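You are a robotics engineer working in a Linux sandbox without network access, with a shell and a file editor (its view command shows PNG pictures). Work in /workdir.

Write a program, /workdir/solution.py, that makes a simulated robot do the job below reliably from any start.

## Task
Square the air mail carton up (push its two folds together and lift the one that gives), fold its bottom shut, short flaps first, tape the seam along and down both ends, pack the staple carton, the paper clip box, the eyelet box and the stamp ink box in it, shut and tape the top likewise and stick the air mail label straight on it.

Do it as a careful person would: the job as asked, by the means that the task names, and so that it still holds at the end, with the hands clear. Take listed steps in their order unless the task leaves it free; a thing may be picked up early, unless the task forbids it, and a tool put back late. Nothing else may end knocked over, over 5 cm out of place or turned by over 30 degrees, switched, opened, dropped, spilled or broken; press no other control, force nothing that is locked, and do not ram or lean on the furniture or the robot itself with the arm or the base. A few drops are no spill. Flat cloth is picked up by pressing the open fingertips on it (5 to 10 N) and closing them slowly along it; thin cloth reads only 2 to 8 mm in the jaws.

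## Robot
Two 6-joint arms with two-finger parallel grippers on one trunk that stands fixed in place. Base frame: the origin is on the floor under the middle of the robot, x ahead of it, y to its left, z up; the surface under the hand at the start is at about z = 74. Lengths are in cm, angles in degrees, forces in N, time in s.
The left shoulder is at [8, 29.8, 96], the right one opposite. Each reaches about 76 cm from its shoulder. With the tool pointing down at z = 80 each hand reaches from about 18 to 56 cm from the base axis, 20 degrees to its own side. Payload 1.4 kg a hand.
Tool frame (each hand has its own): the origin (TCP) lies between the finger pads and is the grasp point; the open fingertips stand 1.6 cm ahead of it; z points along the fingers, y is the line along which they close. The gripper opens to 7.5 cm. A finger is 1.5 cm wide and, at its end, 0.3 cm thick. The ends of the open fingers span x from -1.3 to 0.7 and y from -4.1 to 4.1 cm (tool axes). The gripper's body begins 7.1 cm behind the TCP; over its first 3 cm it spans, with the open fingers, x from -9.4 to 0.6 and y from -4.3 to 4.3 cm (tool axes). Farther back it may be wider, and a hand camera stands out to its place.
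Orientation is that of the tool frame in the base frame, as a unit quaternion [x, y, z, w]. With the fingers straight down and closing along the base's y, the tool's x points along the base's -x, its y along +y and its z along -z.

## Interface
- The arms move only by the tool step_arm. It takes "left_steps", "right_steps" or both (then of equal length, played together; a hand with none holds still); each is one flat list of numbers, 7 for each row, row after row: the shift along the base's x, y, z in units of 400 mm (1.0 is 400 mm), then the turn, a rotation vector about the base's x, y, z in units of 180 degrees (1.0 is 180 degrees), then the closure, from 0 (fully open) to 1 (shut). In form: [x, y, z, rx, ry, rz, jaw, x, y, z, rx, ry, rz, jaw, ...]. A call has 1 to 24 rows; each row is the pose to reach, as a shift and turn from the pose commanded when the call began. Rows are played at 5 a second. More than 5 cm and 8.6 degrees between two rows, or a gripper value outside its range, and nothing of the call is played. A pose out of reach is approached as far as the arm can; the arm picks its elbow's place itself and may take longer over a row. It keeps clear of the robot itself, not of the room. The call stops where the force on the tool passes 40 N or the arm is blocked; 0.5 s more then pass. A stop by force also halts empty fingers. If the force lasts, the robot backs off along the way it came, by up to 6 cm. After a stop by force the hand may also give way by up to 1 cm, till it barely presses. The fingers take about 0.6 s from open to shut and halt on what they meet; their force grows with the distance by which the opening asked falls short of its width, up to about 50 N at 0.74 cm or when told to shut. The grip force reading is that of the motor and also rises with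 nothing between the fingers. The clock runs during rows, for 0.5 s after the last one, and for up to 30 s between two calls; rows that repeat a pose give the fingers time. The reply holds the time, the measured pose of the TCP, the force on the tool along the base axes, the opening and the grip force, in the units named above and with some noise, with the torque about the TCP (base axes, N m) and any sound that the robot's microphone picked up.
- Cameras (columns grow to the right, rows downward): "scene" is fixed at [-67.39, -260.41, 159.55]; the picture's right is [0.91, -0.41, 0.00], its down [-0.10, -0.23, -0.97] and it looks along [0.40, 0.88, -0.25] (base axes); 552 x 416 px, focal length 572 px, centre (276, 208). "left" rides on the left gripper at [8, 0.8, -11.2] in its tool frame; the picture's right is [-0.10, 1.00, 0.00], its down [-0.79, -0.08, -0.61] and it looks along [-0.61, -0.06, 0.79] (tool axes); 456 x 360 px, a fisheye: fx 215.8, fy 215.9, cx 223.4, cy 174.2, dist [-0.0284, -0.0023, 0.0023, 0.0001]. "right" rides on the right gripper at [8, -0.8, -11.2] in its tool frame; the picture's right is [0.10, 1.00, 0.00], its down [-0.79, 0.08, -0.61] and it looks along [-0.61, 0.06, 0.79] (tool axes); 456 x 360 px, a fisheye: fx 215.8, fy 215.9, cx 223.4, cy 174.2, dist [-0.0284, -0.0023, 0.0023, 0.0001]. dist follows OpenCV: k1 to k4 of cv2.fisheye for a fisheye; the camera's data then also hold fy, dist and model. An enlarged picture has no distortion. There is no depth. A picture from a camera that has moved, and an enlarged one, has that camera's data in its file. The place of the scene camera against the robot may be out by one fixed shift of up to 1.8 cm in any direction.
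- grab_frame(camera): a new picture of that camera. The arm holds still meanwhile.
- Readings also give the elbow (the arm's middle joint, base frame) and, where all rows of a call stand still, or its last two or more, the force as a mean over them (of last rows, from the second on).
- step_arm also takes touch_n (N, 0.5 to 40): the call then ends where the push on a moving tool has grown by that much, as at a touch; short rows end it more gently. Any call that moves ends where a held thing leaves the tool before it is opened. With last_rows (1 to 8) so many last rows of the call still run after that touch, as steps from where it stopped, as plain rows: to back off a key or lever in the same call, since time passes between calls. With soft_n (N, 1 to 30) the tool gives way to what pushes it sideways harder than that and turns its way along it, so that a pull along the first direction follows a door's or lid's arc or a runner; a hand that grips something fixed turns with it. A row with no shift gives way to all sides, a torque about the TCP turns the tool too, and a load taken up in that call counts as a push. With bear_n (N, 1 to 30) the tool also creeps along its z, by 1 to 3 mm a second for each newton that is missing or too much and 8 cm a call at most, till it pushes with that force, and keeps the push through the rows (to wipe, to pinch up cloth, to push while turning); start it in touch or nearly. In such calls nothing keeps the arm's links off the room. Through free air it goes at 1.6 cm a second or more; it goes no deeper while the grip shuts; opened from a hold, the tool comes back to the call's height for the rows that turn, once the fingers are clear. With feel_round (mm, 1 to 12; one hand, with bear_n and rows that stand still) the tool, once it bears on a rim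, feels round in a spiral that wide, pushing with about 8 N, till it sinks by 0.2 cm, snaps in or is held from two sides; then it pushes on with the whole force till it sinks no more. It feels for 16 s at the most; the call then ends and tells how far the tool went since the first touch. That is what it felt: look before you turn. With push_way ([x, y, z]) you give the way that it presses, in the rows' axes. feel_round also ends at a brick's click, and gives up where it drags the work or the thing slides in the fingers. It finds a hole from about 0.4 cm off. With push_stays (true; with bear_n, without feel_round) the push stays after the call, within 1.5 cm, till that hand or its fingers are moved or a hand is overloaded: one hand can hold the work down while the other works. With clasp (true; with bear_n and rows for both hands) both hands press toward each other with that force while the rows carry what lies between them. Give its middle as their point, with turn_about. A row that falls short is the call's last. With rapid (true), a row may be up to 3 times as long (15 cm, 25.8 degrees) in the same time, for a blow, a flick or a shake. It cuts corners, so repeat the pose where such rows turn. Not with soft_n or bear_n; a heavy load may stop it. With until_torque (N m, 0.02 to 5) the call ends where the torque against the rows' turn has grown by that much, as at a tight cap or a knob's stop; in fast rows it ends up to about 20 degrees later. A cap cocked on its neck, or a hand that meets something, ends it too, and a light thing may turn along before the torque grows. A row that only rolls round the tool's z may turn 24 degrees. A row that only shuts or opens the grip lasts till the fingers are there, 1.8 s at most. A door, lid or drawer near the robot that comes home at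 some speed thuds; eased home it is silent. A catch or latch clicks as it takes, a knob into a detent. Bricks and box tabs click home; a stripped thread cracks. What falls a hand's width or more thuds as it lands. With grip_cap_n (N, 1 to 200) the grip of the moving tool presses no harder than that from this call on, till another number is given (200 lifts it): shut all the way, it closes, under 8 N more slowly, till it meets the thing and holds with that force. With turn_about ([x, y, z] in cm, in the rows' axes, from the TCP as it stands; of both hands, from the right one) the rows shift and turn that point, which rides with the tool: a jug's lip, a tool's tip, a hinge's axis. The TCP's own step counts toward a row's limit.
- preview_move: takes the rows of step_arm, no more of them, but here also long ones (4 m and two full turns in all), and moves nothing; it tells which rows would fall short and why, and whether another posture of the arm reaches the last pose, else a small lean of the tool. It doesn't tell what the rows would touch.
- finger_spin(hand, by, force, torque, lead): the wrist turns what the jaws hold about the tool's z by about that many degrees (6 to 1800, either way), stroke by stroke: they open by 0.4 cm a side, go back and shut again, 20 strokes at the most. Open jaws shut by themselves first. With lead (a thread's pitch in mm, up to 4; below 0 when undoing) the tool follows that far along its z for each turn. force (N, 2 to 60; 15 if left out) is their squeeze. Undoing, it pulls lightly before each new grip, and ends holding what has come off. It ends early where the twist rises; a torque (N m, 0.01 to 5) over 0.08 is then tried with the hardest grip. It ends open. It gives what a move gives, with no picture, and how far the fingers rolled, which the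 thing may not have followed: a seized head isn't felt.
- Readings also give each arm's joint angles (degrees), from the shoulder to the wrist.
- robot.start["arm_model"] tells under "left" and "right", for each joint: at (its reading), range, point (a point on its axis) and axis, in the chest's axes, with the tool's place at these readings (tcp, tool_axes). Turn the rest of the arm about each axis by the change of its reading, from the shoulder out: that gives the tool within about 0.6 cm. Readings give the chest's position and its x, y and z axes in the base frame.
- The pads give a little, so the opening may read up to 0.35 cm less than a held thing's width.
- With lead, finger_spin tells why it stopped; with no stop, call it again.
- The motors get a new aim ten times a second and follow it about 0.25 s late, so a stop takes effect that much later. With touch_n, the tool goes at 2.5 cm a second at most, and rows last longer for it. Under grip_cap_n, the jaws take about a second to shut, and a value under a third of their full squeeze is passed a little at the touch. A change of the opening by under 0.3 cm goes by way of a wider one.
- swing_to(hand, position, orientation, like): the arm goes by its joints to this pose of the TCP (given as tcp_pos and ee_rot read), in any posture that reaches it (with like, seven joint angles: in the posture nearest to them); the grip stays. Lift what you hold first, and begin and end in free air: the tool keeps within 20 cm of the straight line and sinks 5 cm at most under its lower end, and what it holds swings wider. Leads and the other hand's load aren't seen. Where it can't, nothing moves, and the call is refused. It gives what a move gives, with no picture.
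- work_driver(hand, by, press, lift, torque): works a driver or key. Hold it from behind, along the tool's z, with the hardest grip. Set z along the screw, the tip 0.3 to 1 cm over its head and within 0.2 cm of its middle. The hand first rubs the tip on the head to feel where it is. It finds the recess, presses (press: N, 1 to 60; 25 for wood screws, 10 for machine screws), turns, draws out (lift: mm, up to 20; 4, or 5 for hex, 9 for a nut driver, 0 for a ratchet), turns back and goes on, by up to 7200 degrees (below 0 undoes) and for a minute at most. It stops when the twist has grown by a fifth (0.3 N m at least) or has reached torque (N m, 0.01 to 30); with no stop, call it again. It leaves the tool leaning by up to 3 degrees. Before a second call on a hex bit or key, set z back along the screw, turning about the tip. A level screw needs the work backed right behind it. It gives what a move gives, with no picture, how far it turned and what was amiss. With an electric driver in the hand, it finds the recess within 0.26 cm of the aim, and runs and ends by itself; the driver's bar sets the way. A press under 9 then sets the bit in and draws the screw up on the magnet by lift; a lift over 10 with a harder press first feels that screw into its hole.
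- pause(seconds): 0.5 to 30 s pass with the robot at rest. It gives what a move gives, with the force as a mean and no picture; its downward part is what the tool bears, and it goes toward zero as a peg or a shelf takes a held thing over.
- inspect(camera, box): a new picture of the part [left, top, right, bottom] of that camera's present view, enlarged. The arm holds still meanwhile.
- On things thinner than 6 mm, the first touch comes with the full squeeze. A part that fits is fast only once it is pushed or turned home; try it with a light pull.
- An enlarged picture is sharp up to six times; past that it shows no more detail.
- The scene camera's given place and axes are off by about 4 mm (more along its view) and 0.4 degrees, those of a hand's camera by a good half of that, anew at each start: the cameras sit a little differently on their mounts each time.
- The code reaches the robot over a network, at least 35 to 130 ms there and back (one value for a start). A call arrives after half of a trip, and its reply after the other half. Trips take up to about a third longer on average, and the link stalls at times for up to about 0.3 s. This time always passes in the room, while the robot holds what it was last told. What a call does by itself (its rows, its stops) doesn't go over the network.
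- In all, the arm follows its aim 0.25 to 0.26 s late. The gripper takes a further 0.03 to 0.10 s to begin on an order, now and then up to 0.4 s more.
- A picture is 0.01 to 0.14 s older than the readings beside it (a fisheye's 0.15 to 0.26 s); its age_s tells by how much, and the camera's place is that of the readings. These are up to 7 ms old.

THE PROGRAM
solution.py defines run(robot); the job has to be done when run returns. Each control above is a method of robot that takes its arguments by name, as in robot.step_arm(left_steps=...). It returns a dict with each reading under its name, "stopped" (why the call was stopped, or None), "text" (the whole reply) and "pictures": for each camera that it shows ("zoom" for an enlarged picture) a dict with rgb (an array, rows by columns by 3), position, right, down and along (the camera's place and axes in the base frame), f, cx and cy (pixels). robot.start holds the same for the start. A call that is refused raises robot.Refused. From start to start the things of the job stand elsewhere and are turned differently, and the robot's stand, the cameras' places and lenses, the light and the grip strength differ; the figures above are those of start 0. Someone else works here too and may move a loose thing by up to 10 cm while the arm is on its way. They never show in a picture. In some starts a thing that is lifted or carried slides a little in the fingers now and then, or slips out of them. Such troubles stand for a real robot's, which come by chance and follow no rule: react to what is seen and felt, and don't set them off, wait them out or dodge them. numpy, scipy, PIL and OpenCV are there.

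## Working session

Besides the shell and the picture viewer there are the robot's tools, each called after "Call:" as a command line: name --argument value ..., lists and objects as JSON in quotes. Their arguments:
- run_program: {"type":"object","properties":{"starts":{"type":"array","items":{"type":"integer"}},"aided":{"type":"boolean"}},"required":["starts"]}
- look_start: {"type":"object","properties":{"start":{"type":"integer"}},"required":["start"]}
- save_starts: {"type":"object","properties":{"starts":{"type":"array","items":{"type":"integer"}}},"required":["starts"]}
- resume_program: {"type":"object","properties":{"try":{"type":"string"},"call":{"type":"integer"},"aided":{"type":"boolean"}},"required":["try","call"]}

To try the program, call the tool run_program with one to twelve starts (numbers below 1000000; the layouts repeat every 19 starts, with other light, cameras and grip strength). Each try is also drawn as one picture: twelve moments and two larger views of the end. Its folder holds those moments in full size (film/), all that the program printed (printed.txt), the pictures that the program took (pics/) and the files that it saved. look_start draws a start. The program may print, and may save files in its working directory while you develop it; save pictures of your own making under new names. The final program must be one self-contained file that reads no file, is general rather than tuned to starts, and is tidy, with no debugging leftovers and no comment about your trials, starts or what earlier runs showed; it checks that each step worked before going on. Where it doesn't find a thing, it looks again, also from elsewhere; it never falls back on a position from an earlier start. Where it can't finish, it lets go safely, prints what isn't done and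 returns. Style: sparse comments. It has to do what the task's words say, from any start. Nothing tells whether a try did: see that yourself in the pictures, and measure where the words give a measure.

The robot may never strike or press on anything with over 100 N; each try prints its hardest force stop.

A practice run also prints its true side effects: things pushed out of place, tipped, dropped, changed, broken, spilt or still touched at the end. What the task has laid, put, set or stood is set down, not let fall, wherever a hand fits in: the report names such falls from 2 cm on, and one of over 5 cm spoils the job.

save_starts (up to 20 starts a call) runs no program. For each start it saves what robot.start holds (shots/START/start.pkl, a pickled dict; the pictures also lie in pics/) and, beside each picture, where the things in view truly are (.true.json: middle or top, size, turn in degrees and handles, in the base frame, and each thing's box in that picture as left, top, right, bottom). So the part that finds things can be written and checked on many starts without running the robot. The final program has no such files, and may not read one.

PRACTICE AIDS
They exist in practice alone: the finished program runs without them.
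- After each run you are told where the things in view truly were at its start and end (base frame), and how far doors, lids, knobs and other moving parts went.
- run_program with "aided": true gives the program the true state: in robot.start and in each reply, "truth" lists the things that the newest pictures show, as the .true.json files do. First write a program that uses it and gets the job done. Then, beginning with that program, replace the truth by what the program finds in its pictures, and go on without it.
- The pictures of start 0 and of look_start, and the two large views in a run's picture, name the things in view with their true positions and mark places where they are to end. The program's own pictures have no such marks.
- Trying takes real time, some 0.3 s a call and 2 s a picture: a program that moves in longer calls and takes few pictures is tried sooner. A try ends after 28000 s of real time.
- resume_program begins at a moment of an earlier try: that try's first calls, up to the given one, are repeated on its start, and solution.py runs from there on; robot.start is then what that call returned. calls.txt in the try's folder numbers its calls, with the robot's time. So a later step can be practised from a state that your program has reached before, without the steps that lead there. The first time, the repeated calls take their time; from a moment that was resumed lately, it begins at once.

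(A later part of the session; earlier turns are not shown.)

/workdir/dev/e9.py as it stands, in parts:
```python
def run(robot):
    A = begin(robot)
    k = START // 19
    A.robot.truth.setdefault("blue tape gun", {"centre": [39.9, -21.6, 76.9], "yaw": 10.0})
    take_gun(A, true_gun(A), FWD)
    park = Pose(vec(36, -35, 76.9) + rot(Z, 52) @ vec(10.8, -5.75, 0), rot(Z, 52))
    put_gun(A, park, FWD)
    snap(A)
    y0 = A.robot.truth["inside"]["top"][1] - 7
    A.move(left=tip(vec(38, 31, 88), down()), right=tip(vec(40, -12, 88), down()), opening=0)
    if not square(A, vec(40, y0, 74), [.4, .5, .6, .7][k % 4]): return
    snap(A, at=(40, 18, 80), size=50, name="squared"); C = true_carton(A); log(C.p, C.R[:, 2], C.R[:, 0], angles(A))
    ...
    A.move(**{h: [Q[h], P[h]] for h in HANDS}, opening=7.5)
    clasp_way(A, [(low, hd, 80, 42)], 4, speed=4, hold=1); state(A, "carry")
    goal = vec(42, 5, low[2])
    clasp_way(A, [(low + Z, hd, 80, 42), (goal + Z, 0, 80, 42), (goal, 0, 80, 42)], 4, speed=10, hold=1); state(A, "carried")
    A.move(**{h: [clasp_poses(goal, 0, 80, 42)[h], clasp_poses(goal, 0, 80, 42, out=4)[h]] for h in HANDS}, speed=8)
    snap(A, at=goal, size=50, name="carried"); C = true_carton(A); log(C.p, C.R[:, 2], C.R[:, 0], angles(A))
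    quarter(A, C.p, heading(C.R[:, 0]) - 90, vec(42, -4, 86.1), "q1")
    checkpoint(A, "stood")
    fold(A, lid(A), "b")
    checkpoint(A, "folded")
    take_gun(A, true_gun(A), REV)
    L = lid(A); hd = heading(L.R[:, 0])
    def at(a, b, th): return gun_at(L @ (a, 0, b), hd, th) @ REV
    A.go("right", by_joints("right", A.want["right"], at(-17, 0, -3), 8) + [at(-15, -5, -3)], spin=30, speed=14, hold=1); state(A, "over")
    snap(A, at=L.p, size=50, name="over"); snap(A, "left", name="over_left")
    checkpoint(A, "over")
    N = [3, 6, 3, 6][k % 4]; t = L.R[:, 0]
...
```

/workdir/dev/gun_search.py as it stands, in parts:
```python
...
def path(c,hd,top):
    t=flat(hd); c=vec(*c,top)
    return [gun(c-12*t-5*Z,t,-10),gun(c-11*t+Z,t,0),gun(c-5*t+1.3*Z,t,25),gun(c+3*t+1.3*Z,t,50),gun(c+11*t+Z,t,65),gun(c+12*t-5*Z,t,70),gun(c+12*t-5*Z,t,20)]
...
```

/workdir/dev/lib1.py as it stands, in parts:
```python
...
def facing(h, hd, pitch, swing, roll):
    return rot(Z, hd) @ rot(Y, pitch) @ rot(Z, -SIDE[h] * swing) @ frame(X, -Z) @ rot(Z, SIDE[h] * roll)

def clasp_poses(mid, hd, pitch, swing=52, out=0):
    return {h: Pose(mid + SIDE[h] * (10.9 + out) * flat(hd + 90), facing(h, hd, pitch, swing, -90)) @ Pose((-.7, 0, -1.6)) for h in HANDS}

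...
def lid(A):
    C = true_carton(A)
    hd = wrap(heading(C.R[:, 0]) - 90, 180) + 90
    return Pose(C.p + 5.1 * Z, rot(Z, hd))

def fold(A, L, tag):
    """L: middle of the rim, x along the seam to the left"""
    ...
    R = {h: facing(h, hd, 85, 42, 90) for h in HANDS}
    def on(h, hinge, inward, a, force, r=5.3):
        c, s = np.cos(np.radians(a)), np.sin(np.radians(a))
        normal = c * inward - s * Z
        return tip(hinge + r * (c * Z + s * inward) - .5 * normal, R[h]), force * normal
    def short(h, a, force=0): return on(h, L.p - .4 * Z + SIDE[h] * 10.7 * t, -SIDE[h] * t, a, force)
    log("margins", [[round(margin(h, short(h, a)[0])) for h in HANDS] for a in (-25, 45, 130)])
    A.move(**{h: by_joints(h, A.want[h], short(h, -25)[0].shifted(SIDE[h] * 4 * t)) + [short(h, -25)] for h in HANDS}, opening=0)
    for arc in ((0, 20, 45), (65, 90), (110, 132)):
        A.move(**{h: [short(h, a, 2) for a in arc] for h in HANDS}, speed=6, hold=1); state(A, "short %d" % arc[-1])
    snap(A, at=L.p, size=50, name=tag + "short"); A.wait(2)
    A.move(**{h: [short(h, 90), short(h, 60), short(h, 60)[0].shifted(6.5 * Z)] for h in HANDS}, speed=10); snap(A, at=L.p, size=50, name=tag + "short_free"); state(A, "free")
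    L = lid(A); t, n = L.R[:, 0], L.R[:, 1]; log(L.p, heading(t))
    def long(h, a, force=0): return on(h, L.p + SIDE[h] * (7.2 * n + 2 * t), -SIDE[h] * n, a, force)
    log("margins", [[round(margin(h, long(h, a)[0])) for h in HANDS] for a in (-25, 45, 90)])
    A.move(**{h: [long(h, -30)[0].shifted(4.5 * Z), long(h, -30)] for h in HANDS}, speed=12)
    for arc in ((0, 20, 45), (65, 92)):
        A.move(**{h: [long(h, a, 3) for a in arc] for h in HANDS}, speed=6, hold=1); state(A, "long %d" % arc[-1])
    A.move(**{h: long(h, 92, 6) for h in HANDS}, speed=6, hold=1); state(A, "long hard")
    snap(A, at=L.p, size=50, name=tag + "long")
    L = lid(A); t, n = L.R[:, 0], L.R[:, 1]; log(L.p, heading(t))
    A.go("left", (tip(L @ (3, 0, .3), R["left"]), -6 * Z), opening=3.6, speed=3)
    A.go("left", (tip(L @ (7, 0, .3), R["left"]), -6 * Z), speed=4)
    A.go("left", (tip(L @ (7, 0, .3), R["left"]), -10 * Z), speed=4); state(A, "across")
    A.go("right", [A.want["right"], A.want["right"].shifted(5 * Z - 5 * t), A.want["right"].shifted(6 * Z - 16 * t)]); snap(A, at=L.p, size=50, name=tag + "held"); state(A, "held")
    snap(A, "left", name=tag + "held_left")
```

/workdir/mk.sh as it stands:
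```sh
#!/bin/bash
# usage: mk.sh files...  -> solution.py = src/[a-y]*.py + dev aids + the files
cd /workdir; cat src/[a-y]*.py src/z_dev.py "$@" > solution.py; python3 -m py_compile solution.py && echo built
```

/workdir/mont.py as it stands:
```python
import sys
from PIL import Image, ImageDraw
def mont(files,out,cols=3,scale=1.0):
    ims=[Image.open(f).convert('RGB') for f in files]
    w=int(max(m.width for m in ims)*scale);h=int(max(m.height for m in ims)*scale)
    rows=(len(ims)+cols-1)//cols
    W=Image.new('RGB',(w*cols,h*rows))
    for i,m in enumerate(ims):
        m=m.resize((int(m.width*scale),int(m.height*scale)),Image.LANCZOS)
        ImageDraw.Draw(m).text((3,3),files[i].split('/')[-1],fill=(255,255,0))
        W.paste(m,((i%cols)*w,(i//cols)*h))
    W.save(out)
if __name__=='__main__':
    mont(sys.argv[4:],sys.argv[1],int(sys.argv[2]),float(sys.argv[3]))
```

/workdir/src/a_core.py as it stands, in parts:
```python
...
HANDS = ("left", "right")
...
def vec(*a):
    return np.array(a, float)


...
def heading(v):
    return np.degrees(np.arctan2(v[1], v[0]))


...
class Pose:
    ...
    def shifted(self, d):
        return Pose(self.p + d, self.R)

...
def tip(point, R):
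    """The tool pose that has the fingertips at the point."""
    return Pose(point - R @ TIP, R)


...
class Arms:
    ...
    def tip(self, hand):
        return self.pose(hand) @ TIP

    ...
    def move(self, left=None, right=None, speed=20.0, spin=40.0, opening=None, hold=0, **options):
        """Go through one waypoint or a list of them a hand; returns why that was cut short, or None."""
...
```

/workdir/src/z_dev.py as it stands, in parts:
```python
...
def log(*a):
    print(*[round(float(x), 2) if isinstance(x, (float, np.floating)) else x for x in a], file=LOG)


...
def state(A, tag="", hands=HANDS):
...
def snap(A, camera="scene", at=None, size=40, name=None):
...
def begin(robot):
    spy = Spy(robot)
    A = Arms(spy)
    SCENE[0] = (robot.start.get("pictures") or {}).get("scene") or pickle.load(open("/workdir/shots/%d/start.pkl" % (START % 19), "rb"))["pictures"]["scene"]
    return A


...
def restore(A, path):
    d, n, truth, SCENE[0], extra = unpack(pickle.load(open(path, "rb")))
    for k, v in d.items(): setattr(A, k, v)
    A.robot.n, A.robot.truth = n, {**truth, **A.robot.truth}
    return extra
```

```bash
cd /workdir; sed -n '/squared/,/stood/p' runs/012_start4/log.txt | cut -c1-190; echo; sed -n '/squared/,/stood/p' runs/012_start23/log.txt | cut -c1-190; echo; sed -n '/free/,$p' runs/012_start42/log.txt | cut -c1-190;  python3 mont.py pics/m.png 5 0.6 runs/012_start42/s_*.png
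```

```text
CHECKPOINT squared call 25 t=49
[39, -5]
   [26 step_arm] right hand out of reach, approached as far as the arm can: row 12 (row 12: joint 6 at its end (1 is at the shoulder); short by 2.1 cm and 2.0 degrees)
   [27 step_arm] right hand out of reach, approached as far as the arm can: row 2 (row 2: joint 6 at its end (1 is at the shoulder); short by 0.8 cm and 1.0 degrees)
[27] carry | l (40.8 32.1 86.3) e(0.0 0.0 0.0) F(0 -0 1) w7.5 | r (40.0 -0.5 88.8) e(0.0 0.0 0.0) F(0 -0 0) w7.5  lw=77
   [28 step_arm] right hand out of reach, approached as far as the arm can: row 1 (row 1: joint 6 at its end (1 is at the shoulder); short by 1.0 cm and 1.0 degrees)
[28] carried | l (40.9 31.3 85.1) e(0.0 0.0 0.0) F(0 2 1) w7.5 | r (40.0 -0.1 88.0) e(0.0 0.0 0.0) F(-0 -1 1) w7.5  lw=77
[41.05  7.6  77.65] [ 1.   -0.01 -0.  ] [0.01 1.   0.  ] lw=28
q1 [14, 3] [np.float64(-1.4), np.float64(-1.4)]
   [31 step_arm] STOP stopped in row 8 (right hand): the force on the tool passed its limit at 40 N (the readings are from after the stop); the commanded pose is now the me
[32] clasped | l (42.4 19.4 80.9) e(0.6 0.4 3.4) r(-1 -8 -3) F(-8 8 19) w7.4 | r (42.1 -3.2 81.7) e(0.5 0.6 4.2) r(3 -8 2) F(-5 -7 14) w7.4  lw=78
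[5, 15, 15, 16, 19, 23, 21, 18, 6]
[35] turned | l (41.2 6.3 90.0) e(-0.4 -1.1 0.8) F(-2 0 -0) w7.5 | r (41.5 -14.1 90.0) e(-0.2 1.3 0.7) F(-2 1 0) w7.5  lw=63
[41.1   1.35 80.6 ] [ 1.    0.04 -0.  ] [-0.04  1.    0.  ]
[37] set | l (41.8 5.9 86.9) e(0.2 -1.5 1.8) r(-4 -0 -1) F(1 1 1) w7.5 | r (41.7 -14.0 86.0) e(0.0 1.4 0.9) F(-0 -1 1) w7.5  lw=42
[41.85  7.5  78.75] [ 0.99  0.14 -0.  ] [-0.14  0.99  0.  ] lw=38
CHECKPOINT stood call 39 t=73

CHECKPOINT squared call 26 t=51
[39, -4]
   [27 step_arm] right hand out of reach, approached as far as the arm can: row 12 (row 12: joint 6 at its end (1 is at the shoulder); short by 2.2 cm and 1.0 degrees)
   [28 step_arm] right hand out of reach, approached as far as the arm can: row 3 (row 3: joint 6 at its end (1 is at the shoulder); short by 0.9 cm and 1.0 degrees)
[28] carry | l (41.2 30.0 85.6) e(0.0 0.0 0.0) F(1 1 0) w7.5 | r (39.8 -2.2 88.3) e(0.0 0.0 0.0) F(0 0 -0) w7.5  lw=81
   [29 step_arm] right hand out of reach, approached as far as the arm can: row 1 (row 1: joint 6 at its end (1 is at the shoulder); short by 0.9 cm and 0.0 degrees)
[29] carried | l (41.3 29.5 84.3) e(0.0 0.0 0.0) F(0 1 0) w7.5 | r (39.7 -2.0 87.5) e(0.0 0.0 0.0) F(-1 -0 0) w7.5  lw=81
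[41.25  6.85 79.6 ] [ 1. -0. -0.] [0. 1. 0.] lw=49
q1 [15, 8] [np.float64(0.6), np.float64(0.6)]
   [32 step_arm] STOP stopped in row 8 (left hand): the force on the tool passed its limit at 40 N (the readings are from after the stop); the commanded pose is now the mea
[33] clasped | l (41.9 18.3 81.2) e(0.0 0.1 1.9) r(-1 -3 -2) F(-6 9 10) w7.4 | r (41.6 -4.3 81.5) e(-0.3 0.2 2.2) r(2 -3 3) F(-5 -8 12) w7.5  lw=84
[9, 16, 16, 18, 20, 24, 21, 18, 6]
[36] turned | l (41.3 6.1 90.4) e(-0.3 -1.3 1.2) r(-3 -0 -0) F(-1 -0 2) w7.5 | r (41.7 -14.1 90.3) e(0.1 1.3 1.1) F(-2 1 0) w7.5  lw=70
[43.65 -0.45 80.95] [ 1.   -0.06 -0.  ] [0.06 1.   0.  ]
[38] set | l (41.6 5.8 87.1) e(-0.1 -1.6 2.0) r(-5 -1 -0) F(-1 1 2) w7.5 | r (41.8 -14.2 86.6) e(0.1 1.2 1.5) F(-0 -1 1) w7.5  lw=45
[43.95  6.65 79.  ] [ 1.   -0.05 -0.  ] [0.05 1.   0.  ] lw=41
CHECKPOINT stood call 40 t=75

[24] free | r (40.6 1.2 89.9) e(0.1 0.3 -0.2) F(2 1 -0) w2.0  lw=79
[40.   14.1  81.25] [ 1.   -0.02 -0.  ] [0.02 1.   0.  ] lw=79
CHECKPOINT squared call 25 t=50
[38, -2]
   [26 step_arm] right hand out of reach, approached as far as the arm can: row 14 (row 14: joint 6 at its end (1 is at the shoulder); short by 3.1 cm and 1.0 degrees)
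   [27 step_arm] right hand out of reach, approached as far as the arm can: row 2 (row 2: joint 6 at its end (1 is at the shoulder); short by 0.9 cm and 0.0 degrees)
[27] carry | l (40.5 29.4 80.6) e(0.0 0.0 0.0) F(0 1 0) w7.5 | r (39.9 -1.4 84.0) e(0.0 0.0 0.0) F(0 -1 -0) w7.5  lw=79
   [28 step_arm] right hand out of reach, approached as far as the arm can: row 1 (row 1: joint 6 at its end (1 is at the shoulder); short by 0.9 cm and 1.0 degrees)
[28] carried | l (40.5 28.2 79.9) e(0.0 0.0 0.0) F(0 -1 1) w7.5 | r (39.5 -1.0 83.2) e(0.0 0.0 0.0) F(-1 -1 0) w7.5  lw=79
[41.85  5.25 80.5 ] [ 1.    0.02 -0.  ] [-0.02  1.    0.  ] lw=62
q1 [19, 14] [np.float64(1.5), np.float64(1.5)]
[32] clasped | l (42.9 16.6 81.3) e(0.6 -0.1 1.0) r(-1 -5 -2) F(-1 9 6) w7.5 | r (42.7 -5.9 81.4) e(0.0 0.3 1.2) r(1 -4 2) F(-2 -7 6) w7.4  lw=86
[14, 19, 20, 21, 23, 22, 19, 17, 6]
[35] turned | l (41.6 7.3 88.2) e(-0.0 -0.1 -0.9) F(-4 5 -0) w7.5 | r (42.0 -14.9 89.5) e(0.4 0.6 0.3) F(-3 -4 0) w7.5  lw=87
[42.75 -3.8  90.25] [-0.   -0.01 -1.  ] [-0.03  1.   -0.01]
[37] set | l (42.0 7.3 84.3) e(0.3 -0.2 -0.6) F(-0 5 -0) w7.5 | r (42.1 -14.9 86.0) e(0.4 0.5 1.0) F(-1 -5 3) w7.5  lw=88
[42.7 -3.9 86.1] [-0. -0. -1.] [-0.02  1.    0.  ] lw=88
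CHECKPOINT stood call 39 t=73
margins [[39, 26], [45, 35], [46, 41]]
[42] short 45 | l (42.7 4.2 94.9) e(0.1 0.8 0.0) F(-1 4 4) w0.0 | r (43.1 -12.0 94.8) e(0.2 -0.8 -0.1) F(1 -4 4) w0.0  lb=32 lw=88 rb=33
[43] short 90 | l (43.3 1.7 91.9) e(0.6 0.2 0.6) F(-0 2 4) w0.0 | r (43.4 -10.1 92.2) e(0.5 -0.8 0.9) F(-0 -2 6) w0.0  lb=95 lw=88 rb=83
[44] short 132 | l (43.0 1.6 87.8) e(0.4 -1.0 0.2) F(0 -2 4) w0.0 | r (43.5 -9.7 88.5) e(0.6 0.6 0.9) F(0 2 3) w0.0  lb=138 lw=87 rb=129
[48] free | l (42.5 2.2 98.7) e(-0.1 -0.3 -1.7) F(0 0 -1) w0.0 | r (42.9 -10.0 99.4) e(0.1 0.3 -1.0) F(-0 1 -1) w0.0  lb=79 lw=87 rb=74
[42.8 -3.8 91.2] 91.15
margins [[54, 19], [50, 35], [50, 43]]
[50] long 45 | l (40.0 -1.3 93.9) e(1.0 0.5 -1.4) F(-2 1 -0) w0.0 | r (45.2 -6.2 93.5) e(-1.3 -0.4 -1.7) r(-1 5 1) F(2 -0 1) w0.0  lb=79 lw=88 rb=73
[51] long 92 | l (41.1 -1.8 92.1) e(0.2 -0.0 0.6) F(-3 3 8) w0.0 | r (46.3 -6.1 93.4) e(1.5 -0.3 1.9) r(0 -3 -0) F(3 -3 12) w0.0  lb=85 lw=89 rb=73
[52] long hard | l (41.1 -1.8 92.0) e(0.2 0.0 0.5) F(-2 2 10) w0.0 | r (46.4 -6.1 93.3) e(1.6 -0.4 1.8) r(0 -3 -1) F(3 -2 14) w0.0  lb=85 lw=89 rb=73
[36.1 -3.1 91.4] 87.14
[56] across | l (34.6 4.8 88.3) e(-1.8 0.8 -3.3) r(4 5 0) F(-0 -2 3) w3.6 | r (45.0 -4.9 93.3) e(0.3 0.8 1.7) F(-1 1 14) w0.0  bb=-3 bt=-5 lb=135 lw=86 rb=73
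[58] held | l (34.5 5.2 88.1) e(-1.9 1.2 -3.5) r(5 6 1) F(-0 -0 2) w3.6 | r (44.0 -21.4 96.9) e(0.0 0.4 -0.6) F(0 0 -0) w0.0  bt=-5 lb=120 lw=87 rb=73
CHECKPOINT folded call 59 t=106
[63] gripped | r (33.4 -45.6 76.5) e(0.5 -0.1 0.2) F(-1 0 2) w2.2  bt=-5 lb=120 lw=87 rb=73
[66] over | l (34.4 5.4 87.9) e(-2.0 1.4 -3.7) r(6 6 1) F(-1 1 2) w3.6 | r (37.6 -16.7 105.7) e(0.5 0.2 0.2) F(1 0 -4) w2.2  bt=-5 lb=121 lw=87 rb=73
CHECKPOINT over call 68 t=127
[69] wall | l (34.3 5.6 87.8) e(-2.0 1.6 -3.8) r(6 6 1) F(-0 -0 1) w3.6 | r (37.6 -12.6 106.4) e(0.3 1.4 0.9) r(6 -2 3) F(-1 -2 -5) w2.2  bt=-5 lb=104 lw=87 rb=73
[70] up | l (34.3 5.6 87.8) e(-2.0 1.6 -3.8) r(6 6 1) F(-0 -2 1) w3.6 | r (37.8 -12.3 111.1) e(0.4 1.7 1.0) r(6 -3 4) F(0 -0 -5) w2.2  bt=-5 lb=103 lw=87 rb=73
[72] top | l (34.2 5.7 87.7) e(-2.1 1.7 -3.9) r(6 6 1) F(0 -2 2) w3.6 | r (38.4 -3.7 110.9) e(0.1 -0.5 -1.5) r(-4 2 0) F(-1 -2 -4) w2.2  bt=-5 lb=83 lw=87 rb=73
[{'name': 'blue tape gun', 'centre': [34.4, -5.7, 106.6], 'size': [30.7, 12.5, 5.8], 'yaw': -161.0, 'tilt': 71, 'foot_top_z': [90.4, 122.9], 'handles': [[37.6, -2.9, 115.1]]}]
CHECKPOINT top call 74 t=137
```

View /workdir/pics/m.png

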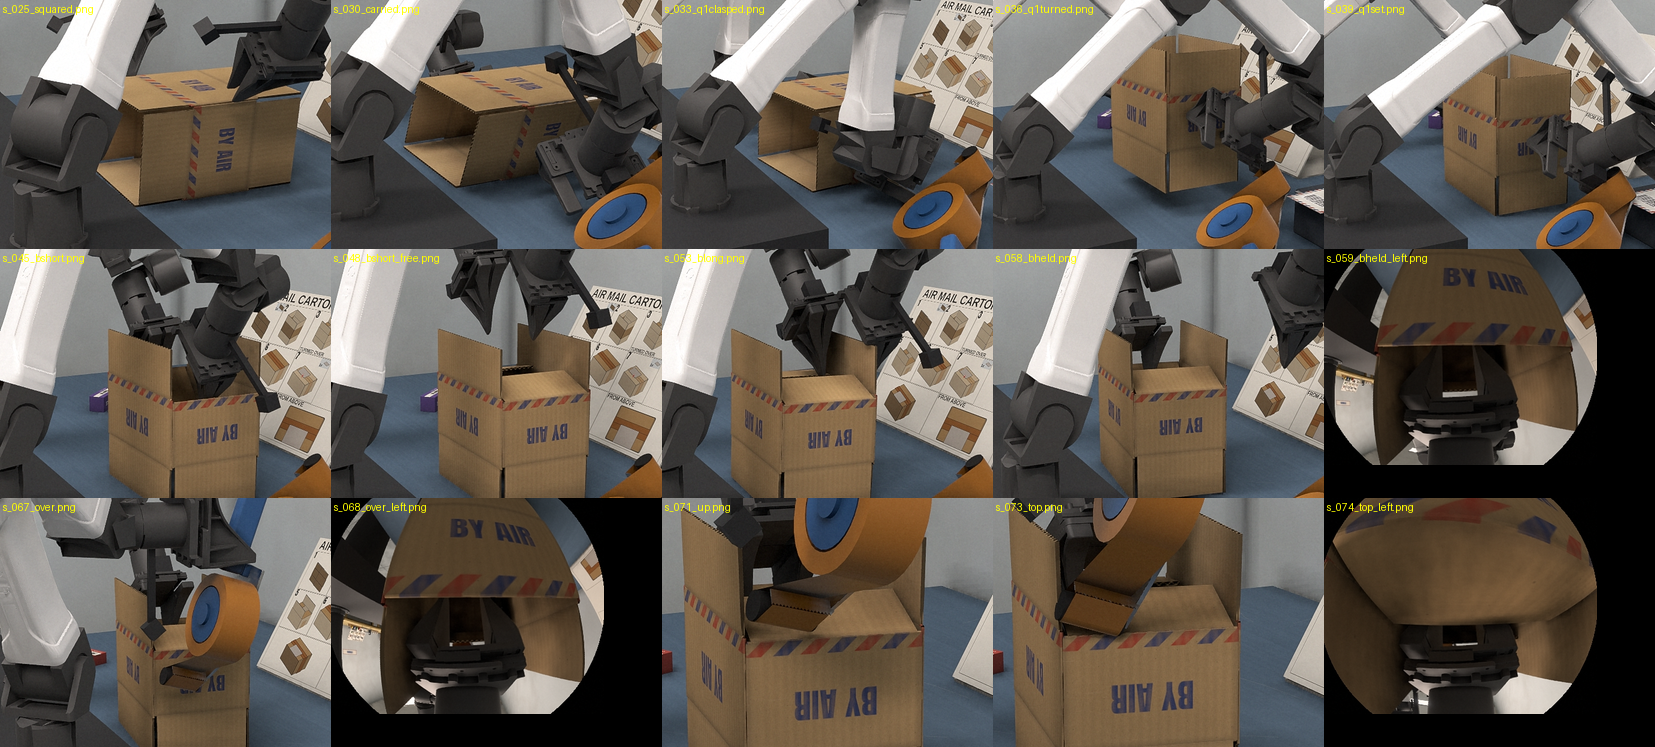

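```bash
cd /workdir; python3 mont.py pics/m.png 3 1.0 runs/012_start42/s_030*.png runs/012_start42/s_033*.png runs/012_start42/s_039*.png runs/012_start42/s_049*.png runs/012_start42/s_067*.png runs/012_start42/s_071*.png; ls runs/001* runs/002_start4/pics | head -60
```

```text
runs/002_start4/pics:
000_left.json
000_left.png
000_right.json
000_right.png
000_scene.json
000_scene.png
001_zoom.json
001_zoom.png
002_zoom.json
002_zoom.png
003_zoom.json
003_zoom.png
004_zoom.json
004_zoom.png
005_zoom.json
005_zoom.png
006_zoom.json
006_zoom.png
007_zoom.json
007_zoom.png
008_zoom.json
008_zoom.png
009_zoom.json
009_zoom.png
010_zoom.json
010_zoom.pngTraceback (most recent call last):
  File "/workdir/mont.py", line 14, in <module>
    mont(sys.argv[4:],sys.argv[1],int(sys.argv[2]),float(sys.argv[3]))
    ~~~~^^^^^^^^^^^^^^^^^^^^^^^^^^^^^^^^^^^^^^^^^^^^^^^^^^^^^^^^^^^^^^
  File "/workdir/mont.py", line 4, in mont
    ims=[Image.open(f).convert('RGB') for f in files]
         ~~~~~~~~~~^^^
    fp = builtins.open(filename, "rb")
FileNotFoundError: [Errno 2] No such file or directory: 'runs/012_start42/s_049*.png'
ls: cannot access 'runs/001*': No such file or directory
```

View /workdir/pics/m.png

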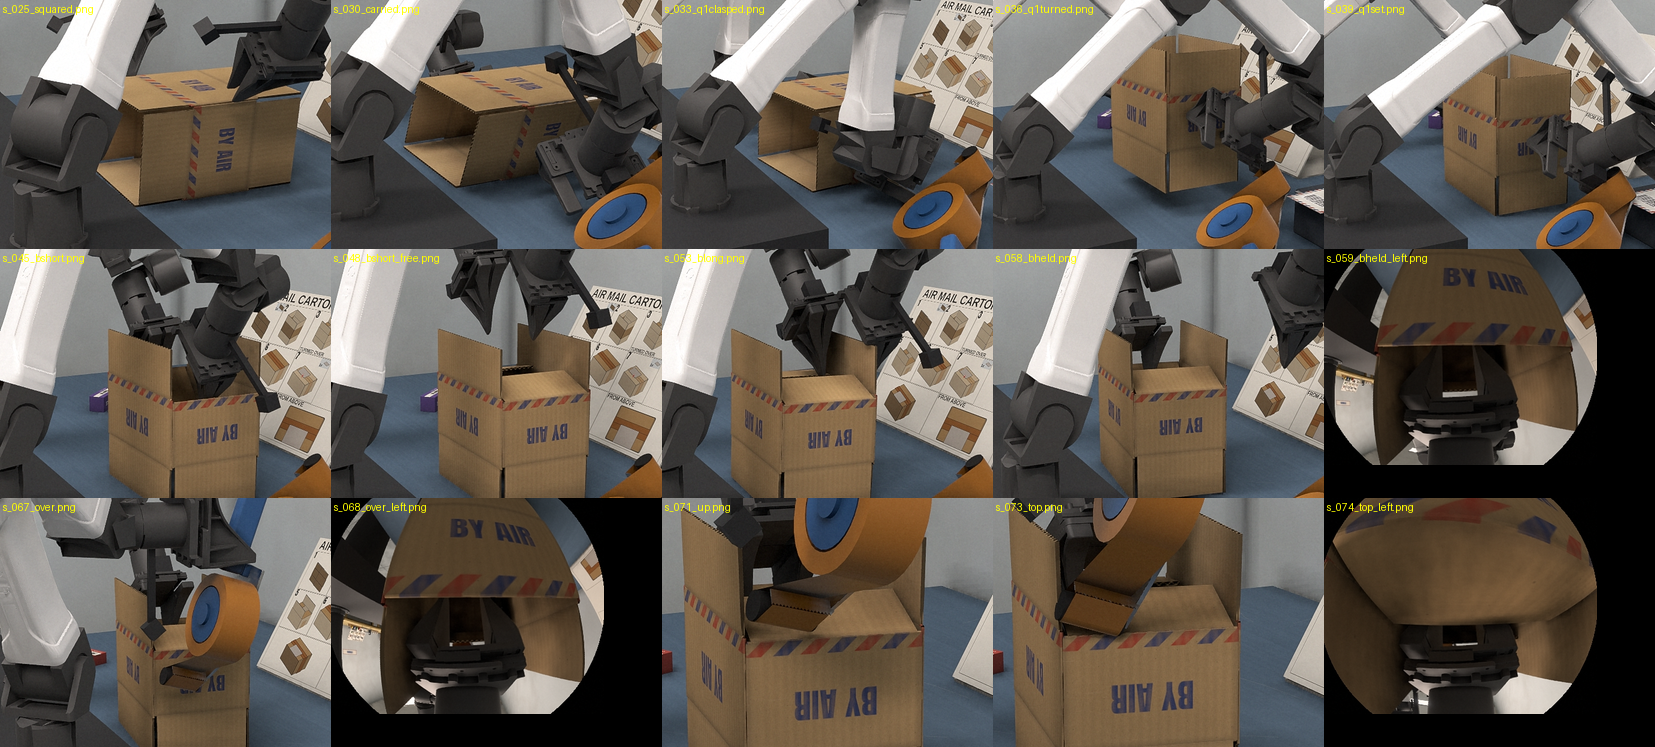

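```bash
cd /workdir; cat > dev/ov.py <<'EOF'
import sys,json,glob; sys.path.insert(0,'/workdir/src')
from a_core import *
exec(open('/workdir/dev/lib1.py').read())
def proj(pic,P):
    P=np.asarray(P,float)-np.array(pic['position']); x,y,z=P@np.array(pic['right']),P@np.array(pic['down']),P@np.array(pic['along'])
    return np.stack([pic['cx']+pic['f']*x/z,pic['cy']+pic['f']*y/z],-1)
def find(run,s):
    a=cv2.imread(s)
    for f in glob.glob(run+'/pics/*zoom.png'):
        b=cv2.imread(f)
        if b.shape==a.shape and np.abs(a.astype(int)-b).mean()<1: return a,json.load(open(f[:-3]+'json'))
run='runs/012_start42'
outs=[]
for s,P in (('s_039_q1set.png',clasp_poses(vec(42,-4,86.1),0,120,out=4)['right']),('s_036_q1turned.png',clasp_poses(vec(42,-4,89.8),0,120)['right']),('s_030_carried.png',tip(vec(39.5,-1,83.2),facing('right',0,80,42,-90)))):
    im,c=find(run,run+'/'+s); c=c.get('camera',c) if 'position' not in c else c
    k=2; im=cv2.resize(cv2.convertScaleAbs(im,alpha=1.9),None,fx=k,fy=k,interpolation=cv2.INTER_CUBIC)
    def line(pts,col): cv2.polylines(im,[(proj(c,P@np.array(pts,float))*k).astype(int)],False,col,1,cv2.LINE_AA)
    line([(-9.4,4.3,-7.1),(.6,4.3,-7.1),(.6,-4.3,-7.1),(-9.4,-4.3,-7.1),(-9.4,4.3,-7.1)],(0,255,0))
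    line([(-9.4,9,-10),(.6,9,-10),(.6,-9,-10),(-9.4,-9,-10),(-9.4,9,-10)],(0,255,255))
    line([(0,3.9,1.6),(0,-3.9,1.6)],(0,0,255))
    outs.append(im[100:800,350:1100])
cv2.imwrite('pics/m.png',np.hstack(outs))
EOF
python3 dev/ov.py
```

```text
(no output)
```

View /workdir/pics/m.png

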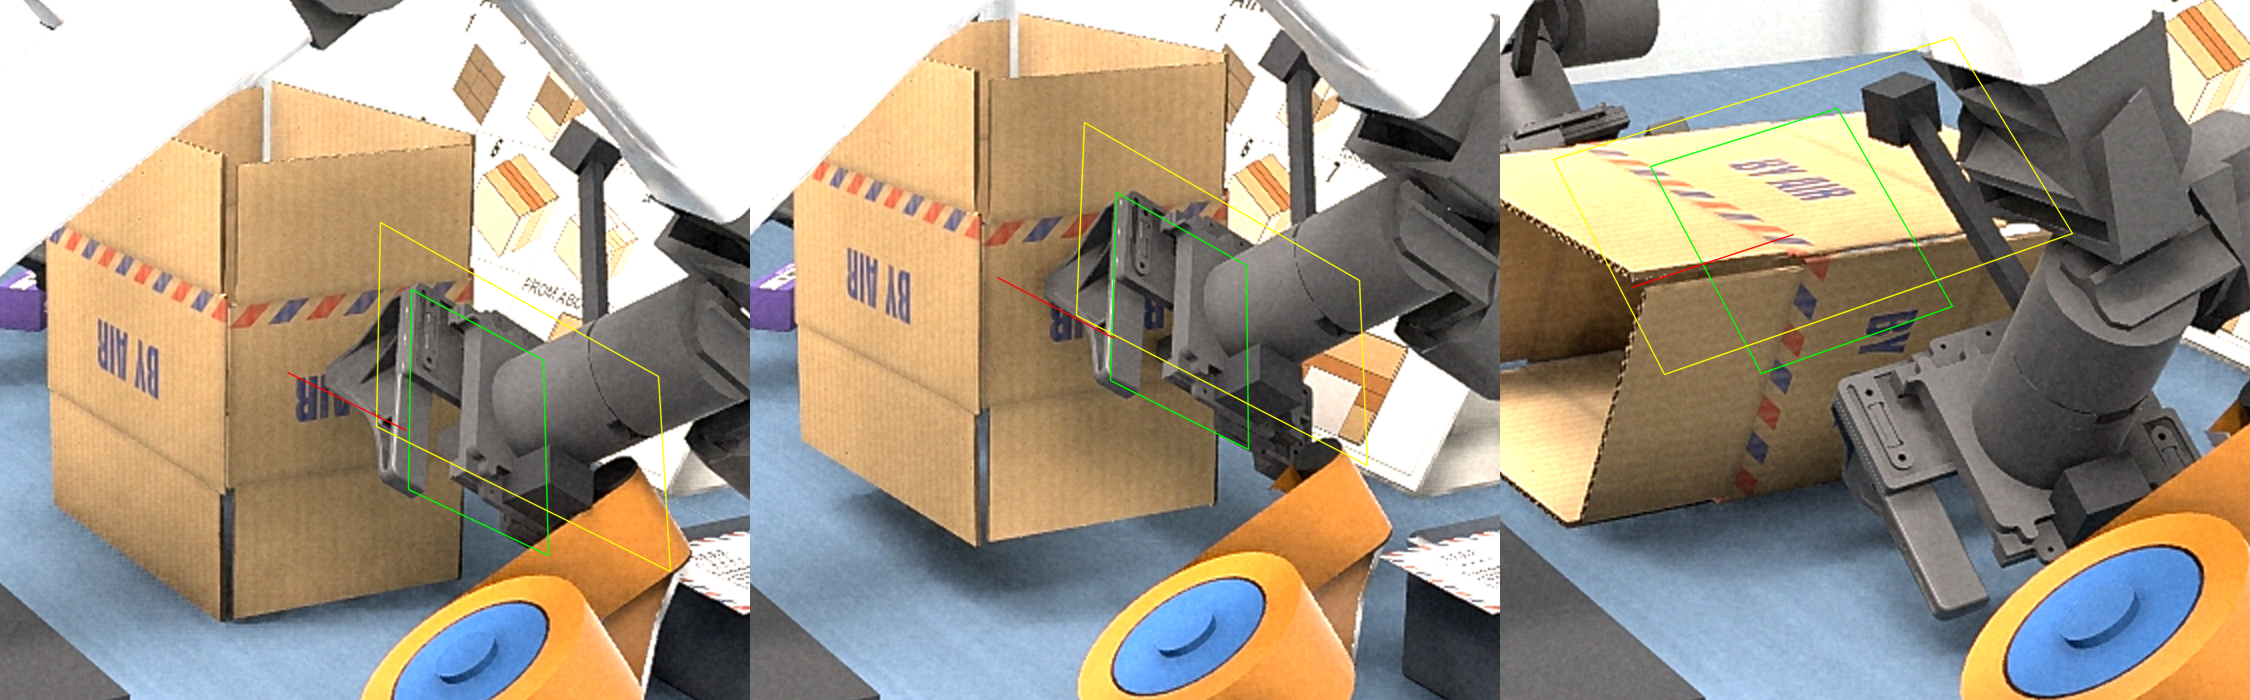

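```bash
cd /workdir
python3 - <<'EOF'
s=open('dev/lib1.py').read()
s=s.replace('short(h, 60)[0].shifted(6.5 * Z)]','short(h, 60)[0].shifted(9.5 * Z)]').replace('long(h, -30)[0].shifted(4.5 * Z)','long(h, -30)[0].shifted(7.5 * Z)')
open('dev/lib1.py','w').write(s)
s=open('dev/e9.py').read()
i=s.index('    fold(A, lid(A), "b")')
open('dev/e10.py','w').write('''def run(robot):
    A = begin(robot)
    restore(A, "/workdir/runs/012_start42/cp_stood.pkl"); k = 1
'''+s[i:])
EOF
./mk.sh dev/lib1.py dev/e10.py
```

```text
built
```

Call:
resume_program --try "012_start42" --call 39 --aided true

```text
start 42: the program ran to its end; ended at 138 s after 35 calls; force stops 1, the hardest at 40 N; side effects: ac gun is still touched; air carton front bottom is still touched; picture: runs/013_start42/film.png
truly, at the start (base frame, cm): staple carton middle [28.8, 49.4, 75.5], turned -51.0 degrees; air mail carton inside top [35.5, 17.0, 81.3], turned -90.0 degrees; paper clip box middle [38.0, 52.9, 75.2], turned 113.0 degrees; eyelet box middle [51.8, 34.5, 75.4], turned 41.0 degrees; stamp ink box middle [52.1, 46.6, 75.7], turned -137.0 degrees; air mail label middle [53.5, -35.0, 81.5], turned -90.0 degrees; air mail carton back bottom flap middle [31.4, 3.0, 75.1], turned to 0.0 degrees (shut 90.0, open 0.0); air mail carton right bottom flap middle [31.8, -0.5, 74.4], turned to -0.0 degrees (shut 90.0, open 0.0); air mail carton back wall middle [40.0, 3.0, 75.1], turned to 178.0 degrees (shut 90.0, open 0.0); air mail carton left bottom flap middle [31.8, 20.5, 74.8], turned to 0.0 degrees (shut 90.0, open 0.0); air mail carton right wall middle [40.0, -0.5, 74.4], turned to 2.0 degrees (shut 90.0, open 0.0); air mail carton left wall middle [40.0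, 20.5, 74.8], turned to 2.0 degrees (shut 90.0, open 0.0); air mail carton front bottom flap middle [31.4, 17.0, 74.2], turned to 0.0 degrees (shut 90.0, open 0.0); air mail carton left top flap middle [48.2, 20.5, 74.8], turned to 0.0 degrees (shut 90.0, open 0.0); air mail carton back top flap middle [48.6, 3.0, 75.1], turned to 0.0 degrees (shut 90.0, open 0.0); blue tape gun middle [39.9, -21.6, 76.9], turned 10.0 degrees
truly, at the end (base frame, cm): air mail carton middle [50.0, 1.1, 86.1], turned -173.0 degrees; paper clip box middle [38.0, 52.9, 75.2], turned 113.0 degrees; eyelet box middle [51.8, 34.5, 75.4], turned 41.0 degrees; stamp ink box middle [52.1, 46.6, 75.7], turned -137.0 degrees; air mail label middle [53.5, -35.0, 81.5], turned -90.0 degrees; blue tape gun middle [40.4, -12.4, 106.3], turned 174.0 degrees; air mail carton front bottom flap middle [50.0, 1.1, 94.8], turned to 1.1 degrees (shut 90.0, open 0.0); air mail carton front top flap middle [50.0, 1.2, 77.5], turned to -1.0 degrees (shut 90.0, open 0.0); air mail carton right bottom flap middle [43.7, -6.9, 91.8], turned to 73.6 degrees (shut 90.0, open 0.0); air mail carton right wall middle [40.3, -7.3, 86.1], turned to 89.7 degrees (shut 90.0, open 0.0); air mail carton right top flap middle [40.3, -7.3, 77.9], turned to 0.3 degrees (shut 90.0, open 0.0); air mail carton back bottom flap middle [51.7, -13.1, 94.7], turned to 1.2 degrees (shut 90.0, open 0.0); air mail carton left bottom flap middle [58.0, -5.1, 91.5], turned to 78.7 degrees (shut 90.0, open 0.0); air mail carton left wall middle [61.5, -4.7, 86.1], turned to 89.7 degrees (shut 90.0, open 0.0); air mail carton back wall middle [51.7, -13.1, 86.1], turned to 90.3 degrees (shut 90.0, open 0.0); air mail carton left top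 flap middle [61.5, -4.7, 77.9], turned to 0.0 degrees (shut 90.0, open 0.0)
truly, parts that move: air mail carton back bottom flap turns from 90 (shut) to 0 (open) degrees: 0 at the start, 0 to 12 on the way, 1.2 at the end; air mail carton right bottom flap turns from 90 (shut) to 0 (open) degrees: -0 at the start, -0 to 129.5 on the way, 73.6 at the end; air mail carton back wall turns from 90 (shut) to 0 (open) degrees: 178 at the start, 45 to 178 on the way, 90.3 at the end; air mail carton left bottom flap turns from 90 (shut) to 0 (open) degrees: 0 at the start, 0 to 138.3 on the way, 78.7 at the end; air mail carton right wall turns from 90 (shut) to 0 (open) degrees: 2 at the start, 2 to 135 on the way, 89.7 at the end; air mail carton left wall turns from 90 (shut) to 0 (open) degrees: 2 at the start, 2 to 135 on the way, 89.7 at the end; air mail carton front bottom flap turns from 90 (shut) to 0 (open) degrees: 0 at the start, 0 to 14.2 on the way, 1.1 at the end; air mail carton left top flap turns from 90 (shut) to 0 (open) degrees: 0 at the start, 0 to 0 on the way, 0 at the end
```

```bash
cd /workdir; cut -c1-190 runs/013_start42/log.txt | sed -n '/free/,/folded/p';  python3 mont.py pics/m.png 3 0.6 runs/013_start42/s_0[45]*.png
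```

```text
[48] free | l (42.5 2.1 102.3) e(-0.0 -0.3 -1.1) F(-1 0 -0) w0.0 | r (43.0 -9.9 103.6) e(0.2 0.4 0.2) F(-3 0 -2) w0.0  lb=79 lw=87 rb=74
[42.8 -3.8 91.2] 91.15
margins [[54, 19], [50, 35], [50, 43]]
[50] long 45 | l (36.7 -1.6 94.3) e(-2.1 0.3 -1.0) r(1 4 -1) F(-9 3 4) w0.0 | r (49.3 -6.6 95.2) e(2.6 -0.9 -0.0) r(-1 -4 -1) F(9 -1 3) w0.0  bb=12 fb=9 lb=79 lw=90 rb=74
[51] long 92 | l (37.4 -2.2 92.7) e(-3.3 -0.3 1.2) r(-1 6 -3) F(-8 5 12) w0.0 | r (51.0 -7.0 95.5) e(6.0 -1.2 3.9) r(0 -14 -2) F(8 -4 11) w0.0  bb=11 bt=9 fb=11 ft=-6 lb=79 lw=90 rb=74
[52] long hard | l (37.3 -2.2 92.2) e(-3.4 -0.3 0.7) r(-0 6 -3) F(-9 5 15) w0.0 | r (51.2 -7.1 95.3) e(6.1 -1.3 3.8) r(-0 -15 -2) F(7 -4 14) w0.0  bb=11 bt=9 fb=11 ft=-7 lb=79 lw=90 rb=74
[44.25 -4.7  91.2 ] 72.47
[56] across | l (40.0 0.9 91.5) e(-6.0 -1.1 0.0) r(-1 11 -6) F(-12 3 16) w3.5 | r (53.4 -8.1 95.1) e(8.2 -2.3 3.6) r(-2 -19 -6) F(10 -3 8) w0.0  bb=11 bt=19 fb=14 ft=-3 lb=79 lw=90 rb=76
[58] held | l (44.5 4.1 86.9) e(-1.8 2.0 -4.5) r(6 7 1) F(-0 1 1) w3.6 | r (40.5 -20.7 97.0) e(0.6 0.4 -0.5) F(2 -1 1) w0.0  bt=19 lb=79 lw=89 rb=74
CHECKPOINT folded call 59 t=106
```

View /workdir/pics/m.png

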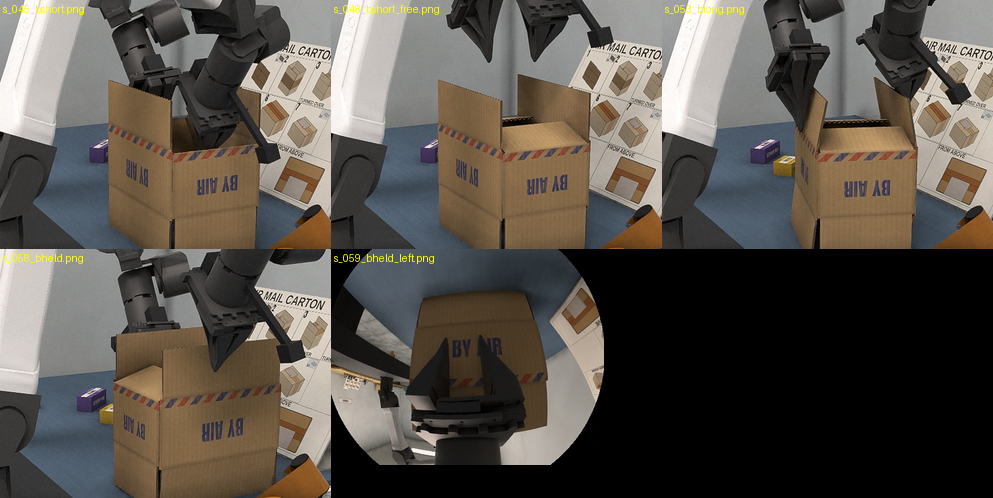

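```bash
cd /workdir; python3 - <<'EOF'
s=open('dev/lib1.py').read()
i=s.index('    for arc in ((0, 20, 45), (65, 90), (110, 132)):'); j=s.index('    L = lid(A); t, n = L.R[:, 0], L.R[:, 1]; log(L.p, heading(t))\n    def long')
s=s[:i]+'''    A.move(**{h: [short(h, a, 3) for a in (0, 20, 45, 65, 90)] for h in HANDS}, speed=6)
    R = {h: facing(h, hd, 88, 24, 90) for h in HANDS}
    for deep, wait in ((132, 10), (145, 1), (158, 1)):
        A.move(**{h: [short(h, a, 3) for a in np.linspace(90, deep, 4)] for h in HANDS}, speed=6, hold=1); state(A, "short %d" % deep)
        A.wait(wait)
        A.move(**{h: [short(h, 120), short(h, 90), short(h, 55)] for h in HANDS}, speed=10); state(A, "back")
        if min(A.robot.truth[n + " bottom flap"]["now"] for n in HANDS) > 88: break
    R = {h: facing(h, hd, 85, 42, 90) for h in HANDS}
    A.move(**{h: short(h, 60)[0].shifted(9.5 * Z) for h in HANDS}, speed=10); snap(A, at=L.p, size=50, name=tag + "short_free"); state(A, "free")
'''+s[j:]
s=s.replace('''    snap(A, at=L.p, size=50, name=tag + "long")
''','''    snap(A, at=L.p, size=50, name=tag + "long")
    if min(A.robot.truth[n + " bottom flap"]["now"] for n in ("front", "back")) < 60: raise Failed
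''')
open('dev/lib1.py','w').write(s)
EOF
./mk.sh dev/lib1.py dev/e10.py
```

```text
built
```

Call:
resume_program --try "012_start42" --call 39 --aided true

```text
start 42: the program crashed; ended at 114 s after 16 calls; force stops 0; side effects: air carton back bottom is still touched; air carton front bottom is still touched; picture: runs/014_start42/film.png
truly, at the start (base frame, cm): staple carton middle [28.8, 49.4, 75.5], turned -51.0 degrees; air mail carton inside top [35.5, 17.0, 81.3], turned -90.0 degrees; paper clip box middle [38.0, 52.9, 75.2], turned 113.0 degrees; eyelet box middle [51.8, 34.5, 75.4], turned 41.0 degrees; stamp ink box middle [52.1, 46.6, 75.7], turned -137.0 degrees; air mail label middle [53.5, -35.0, 81.5], turned -90.0 degrees; air mail carton back bottom flap middle [31.4, 3.0, 75.1], turned to 0.0 degrees (shut 90.0, open 0.0); air mail carton right bottom flap middle [31.8, -0.5, 74.4], turned to -0.0 degrees (shut 90.0, open 0.0); air mail carton back wall middle [40.0, 3.0, 75.1], turned to 178.0 degrees (shut 90.0, open 0.0); air mail carton left bottom flap middle [31.8, 20.5, 74.8], turned to 0.0 degrees (shut 90.0, open 0.0); air mail carton right wall middle [40.0, -0.5, 74.4], turned to 2.0 degrees (shut 90.0, open 0.0); air mail carton left wall middle [40.0, 20.5, 74.8], turned to 2.0 degrees (shut 90.0, open 0.0); air mail carton front bottom flap middle [31.4, 17.0, 74.2], turned to 0.0 degrees (shut 90.0, open 0.0); air mail carton left top flap middle [48.2, 20.5, 74.8], turned to 0.0 degrees (shut 90.0, open 0.0); air mail carton back top flap middle [48.6, 3.0, 75.1], turned to 0.0 degrees (shut 90.0, open 0.0); blue tape gun middle [39.9, -21.6, 76.9], turned 10.0 degrees
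truly, at the end (base frame, cm): air mail carton middle [36.8, -2.2, 86.1], turned -108.0 degrees; staple carton middle [28.8, 49.4, 75.5], turned -51.0 degrees; air mail carton inside top [43.7, -4.4, 90.6], turned -108.0 degrees; eyelet box middle [51.8, 34.5, 75.4], turned 41.0 degrees; stamp ink box middle [52.1, 46.6, 75.7], turned -137.0 degrees; air mail label middle [53.5, -35.0, 81.5], turned -90.0 degrees; air mail carton back bottom flap middle [49.1, -5.7, 94.4], turned to 26.0 degrees (shut 90.0, open 0.0); air mail carton front bottom flap middle [37.7, -2.5, 94.6], turned to 14.6 degrees (shut 90.0, open 0.0); air mail carton back wall middle [50.6, -6.2, 86.1], turned to 88.4 degrees (shut 90.0, open 0.0); air mail carton right bottom flap middle [41.4, -11.0, 90.9], turned to 87.7 degrees (shut 90.0, open 0.0); air mail carton left bottom flap middle [46.0, 2.5, 90.6], turned to 93.3 degrees (shut 90.0, open 0.0); air mail carton left wall middle [47.0, 6.0, 86.1], turned to 91.6 degrees (shut 90.0, open 0.0); air mail carton right wall middle [40.5, -14.4, 86.1], turned to 91.6 degrees (shut 90.0, open 0.0); air mail carton front top flap middle [36.6, -2.1, 77.5], turned to -3.9 degrees (shut 90.0, open 0.0); air mail carton back top flap middle [50.3, -6.1, 77.5], turned to 5.2 degrees (shut 90.0, open 0.0); air mail carton left top flap middle [47.0, 6.0, 77.9], turned to -0.0 degrees (shut 90.0, open 0.0)
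truly, parts that move: air mail carton back bottom flap turns from 90 (shut) to 0 (open) degrees: 0 at the start, 0 to 26 on the way, 26 at the end; air mail carton right bottom flap turns from 90 (shut) to 0 (open) degrees: -0 at the start, -0 to 150.9 on the way, 87.7 at the end; air mail carton back wall turns from 90 (shut) to 0 (open) degrees: 178 at the start, 88.4 to 178 on the way, 88.4 at the end; air mail carton left bottom flap turns from 90 (shut) to 0 (open) degrees: 0 at the start, 0 to 159 on the way, 93.3 at the end; air mail carton right wall turns from 90 (shut) to 0 (open) degrees: 2 at the start, 2 to 91.6 on the way, 91.6 at the end; air mail carton left wall turns from 90 (shut) to 0 (open) degrees: 2 at the start, 2 to 91.6 on the way, 91.6 at the end; air mail carton front bottom flap turns from 90 (shut) to 0 (open) degrees: 0 at the start, 0 to 14.6 on the way, 14.6 at the end; air mail carton left top flap turns from 90 (shut) to 0 (open) degrees: 0 at the start, 0 to 0 on the way, -0 at the end
Traceback (most recent call last):
  File "solution.py", line 510, in run
    fold(A, lid(A), "b")
    ~~~~^^^^^^^^^^^^^^^^
  File "solution.py", line 500, in fold
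    if min(A.robot.truth[n + " bottom flap"]["now"] for n in ("front", "back")) < 60: raise Failed
                                                                                      ^^^^^^^^^^^^
<run_path>.Failed
```

```bash
cd /workdir; cut -c1-190 runs/014_start42/log.txt;  python3 mont.py pics/m.png 4 0.7 runs/014_start42/s_0*.png
```

```text
margins [[38, 27], [45, 36], [46, 41]]
[43] short 132 | l (42.5 1.9 87.2) e(-0.1 -0.6 -0.4) F(-2 -2 2) w0.0 | r (43.2 -9.9 88.2) e(0.5 0.5 0.5) F(-0 2 3) w0.0  lb=143 lw=87 rb=133
[45] back | l (42.5 1.9 92.7) e(-0.1 -0.9 -1.5) F(-2 1 -2) w0.0 | r (42.8 -10.3 93.1) e(0.0 0.2 -1.1) F(0 0 -1) w0.0  lb=87 lw=87 rb=81
[46] short 145 | l (42.5 3.1 86.0) e(-0.1 -0.3 -0.8) F(0 -4 4) w0.0 | r (43.2 -11.0 87.1) e(0.4 0.2 0.3) F(0 3 2) w0.0  lb=159 lw=87 rb=151
[48] back | l (42.3 2.2 92.2) e(-0.3 -0.6 -2.1) F(-1 0 -1) w0.0 | r (42.8 -10.3 93.2) e(0.1 0.3 -1.0) F(-0 -1 -1) w0.0  lb=99 lw=87 rb=99
[50] free | l (42.7 2.2 102.0) e(0.1 -0.3 -1.4) F(2 -1 0) w0.0 | r (43.0 -10.3 102.3) e(0.2 -0.1 -1.1) F(1 0 -1) w0.0  lb=99 lw=87 rb=99
[42.85 -3.45 91.2 ] 90.0
margins [[53, 20], [50, 36], [49, 43]]
[52] long 45 | l (36.7 -1.3 94.1) e(-2.2 0.2 -1.2) r(1 5 -1) F(-9 3 2) w0.0 | r (49.0 -6.1 95.2) e(2.3 -0.6 -0.1) r(-1 -4 -1) F(7 -1 2) w0.0  bb=14 fb=10 lb=93 lw=91 rb=88
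[53] long 92 | l (37.0 -1.5 92.2) e(-3.8 -0.1 0.7) r(0 7 -2) F(-8 3 13) w0.0 | r (49.6 -5.9 93.7) e(4.6 -0.5 2.1) r(0 -10 -2) F(7 -2 6) w0.0  bb=25 bt=5 fb=14 ft=-4 lb=93 lw=92 rb=88
[54] long hard | l (37.0 -1.5 92.1) e(-3.8 -0.1 0.6) r(1 7 -2) F(-9 4 16) w0.0 | r (49.6 -6.1 93.3) e(4.6 -0.6 1.8) r(-0 -11 -2) F(5 -1 7) w0.0  bb=26 bt=5 fb=15 ft=-4 lb=93 lw=92 rb=88
```

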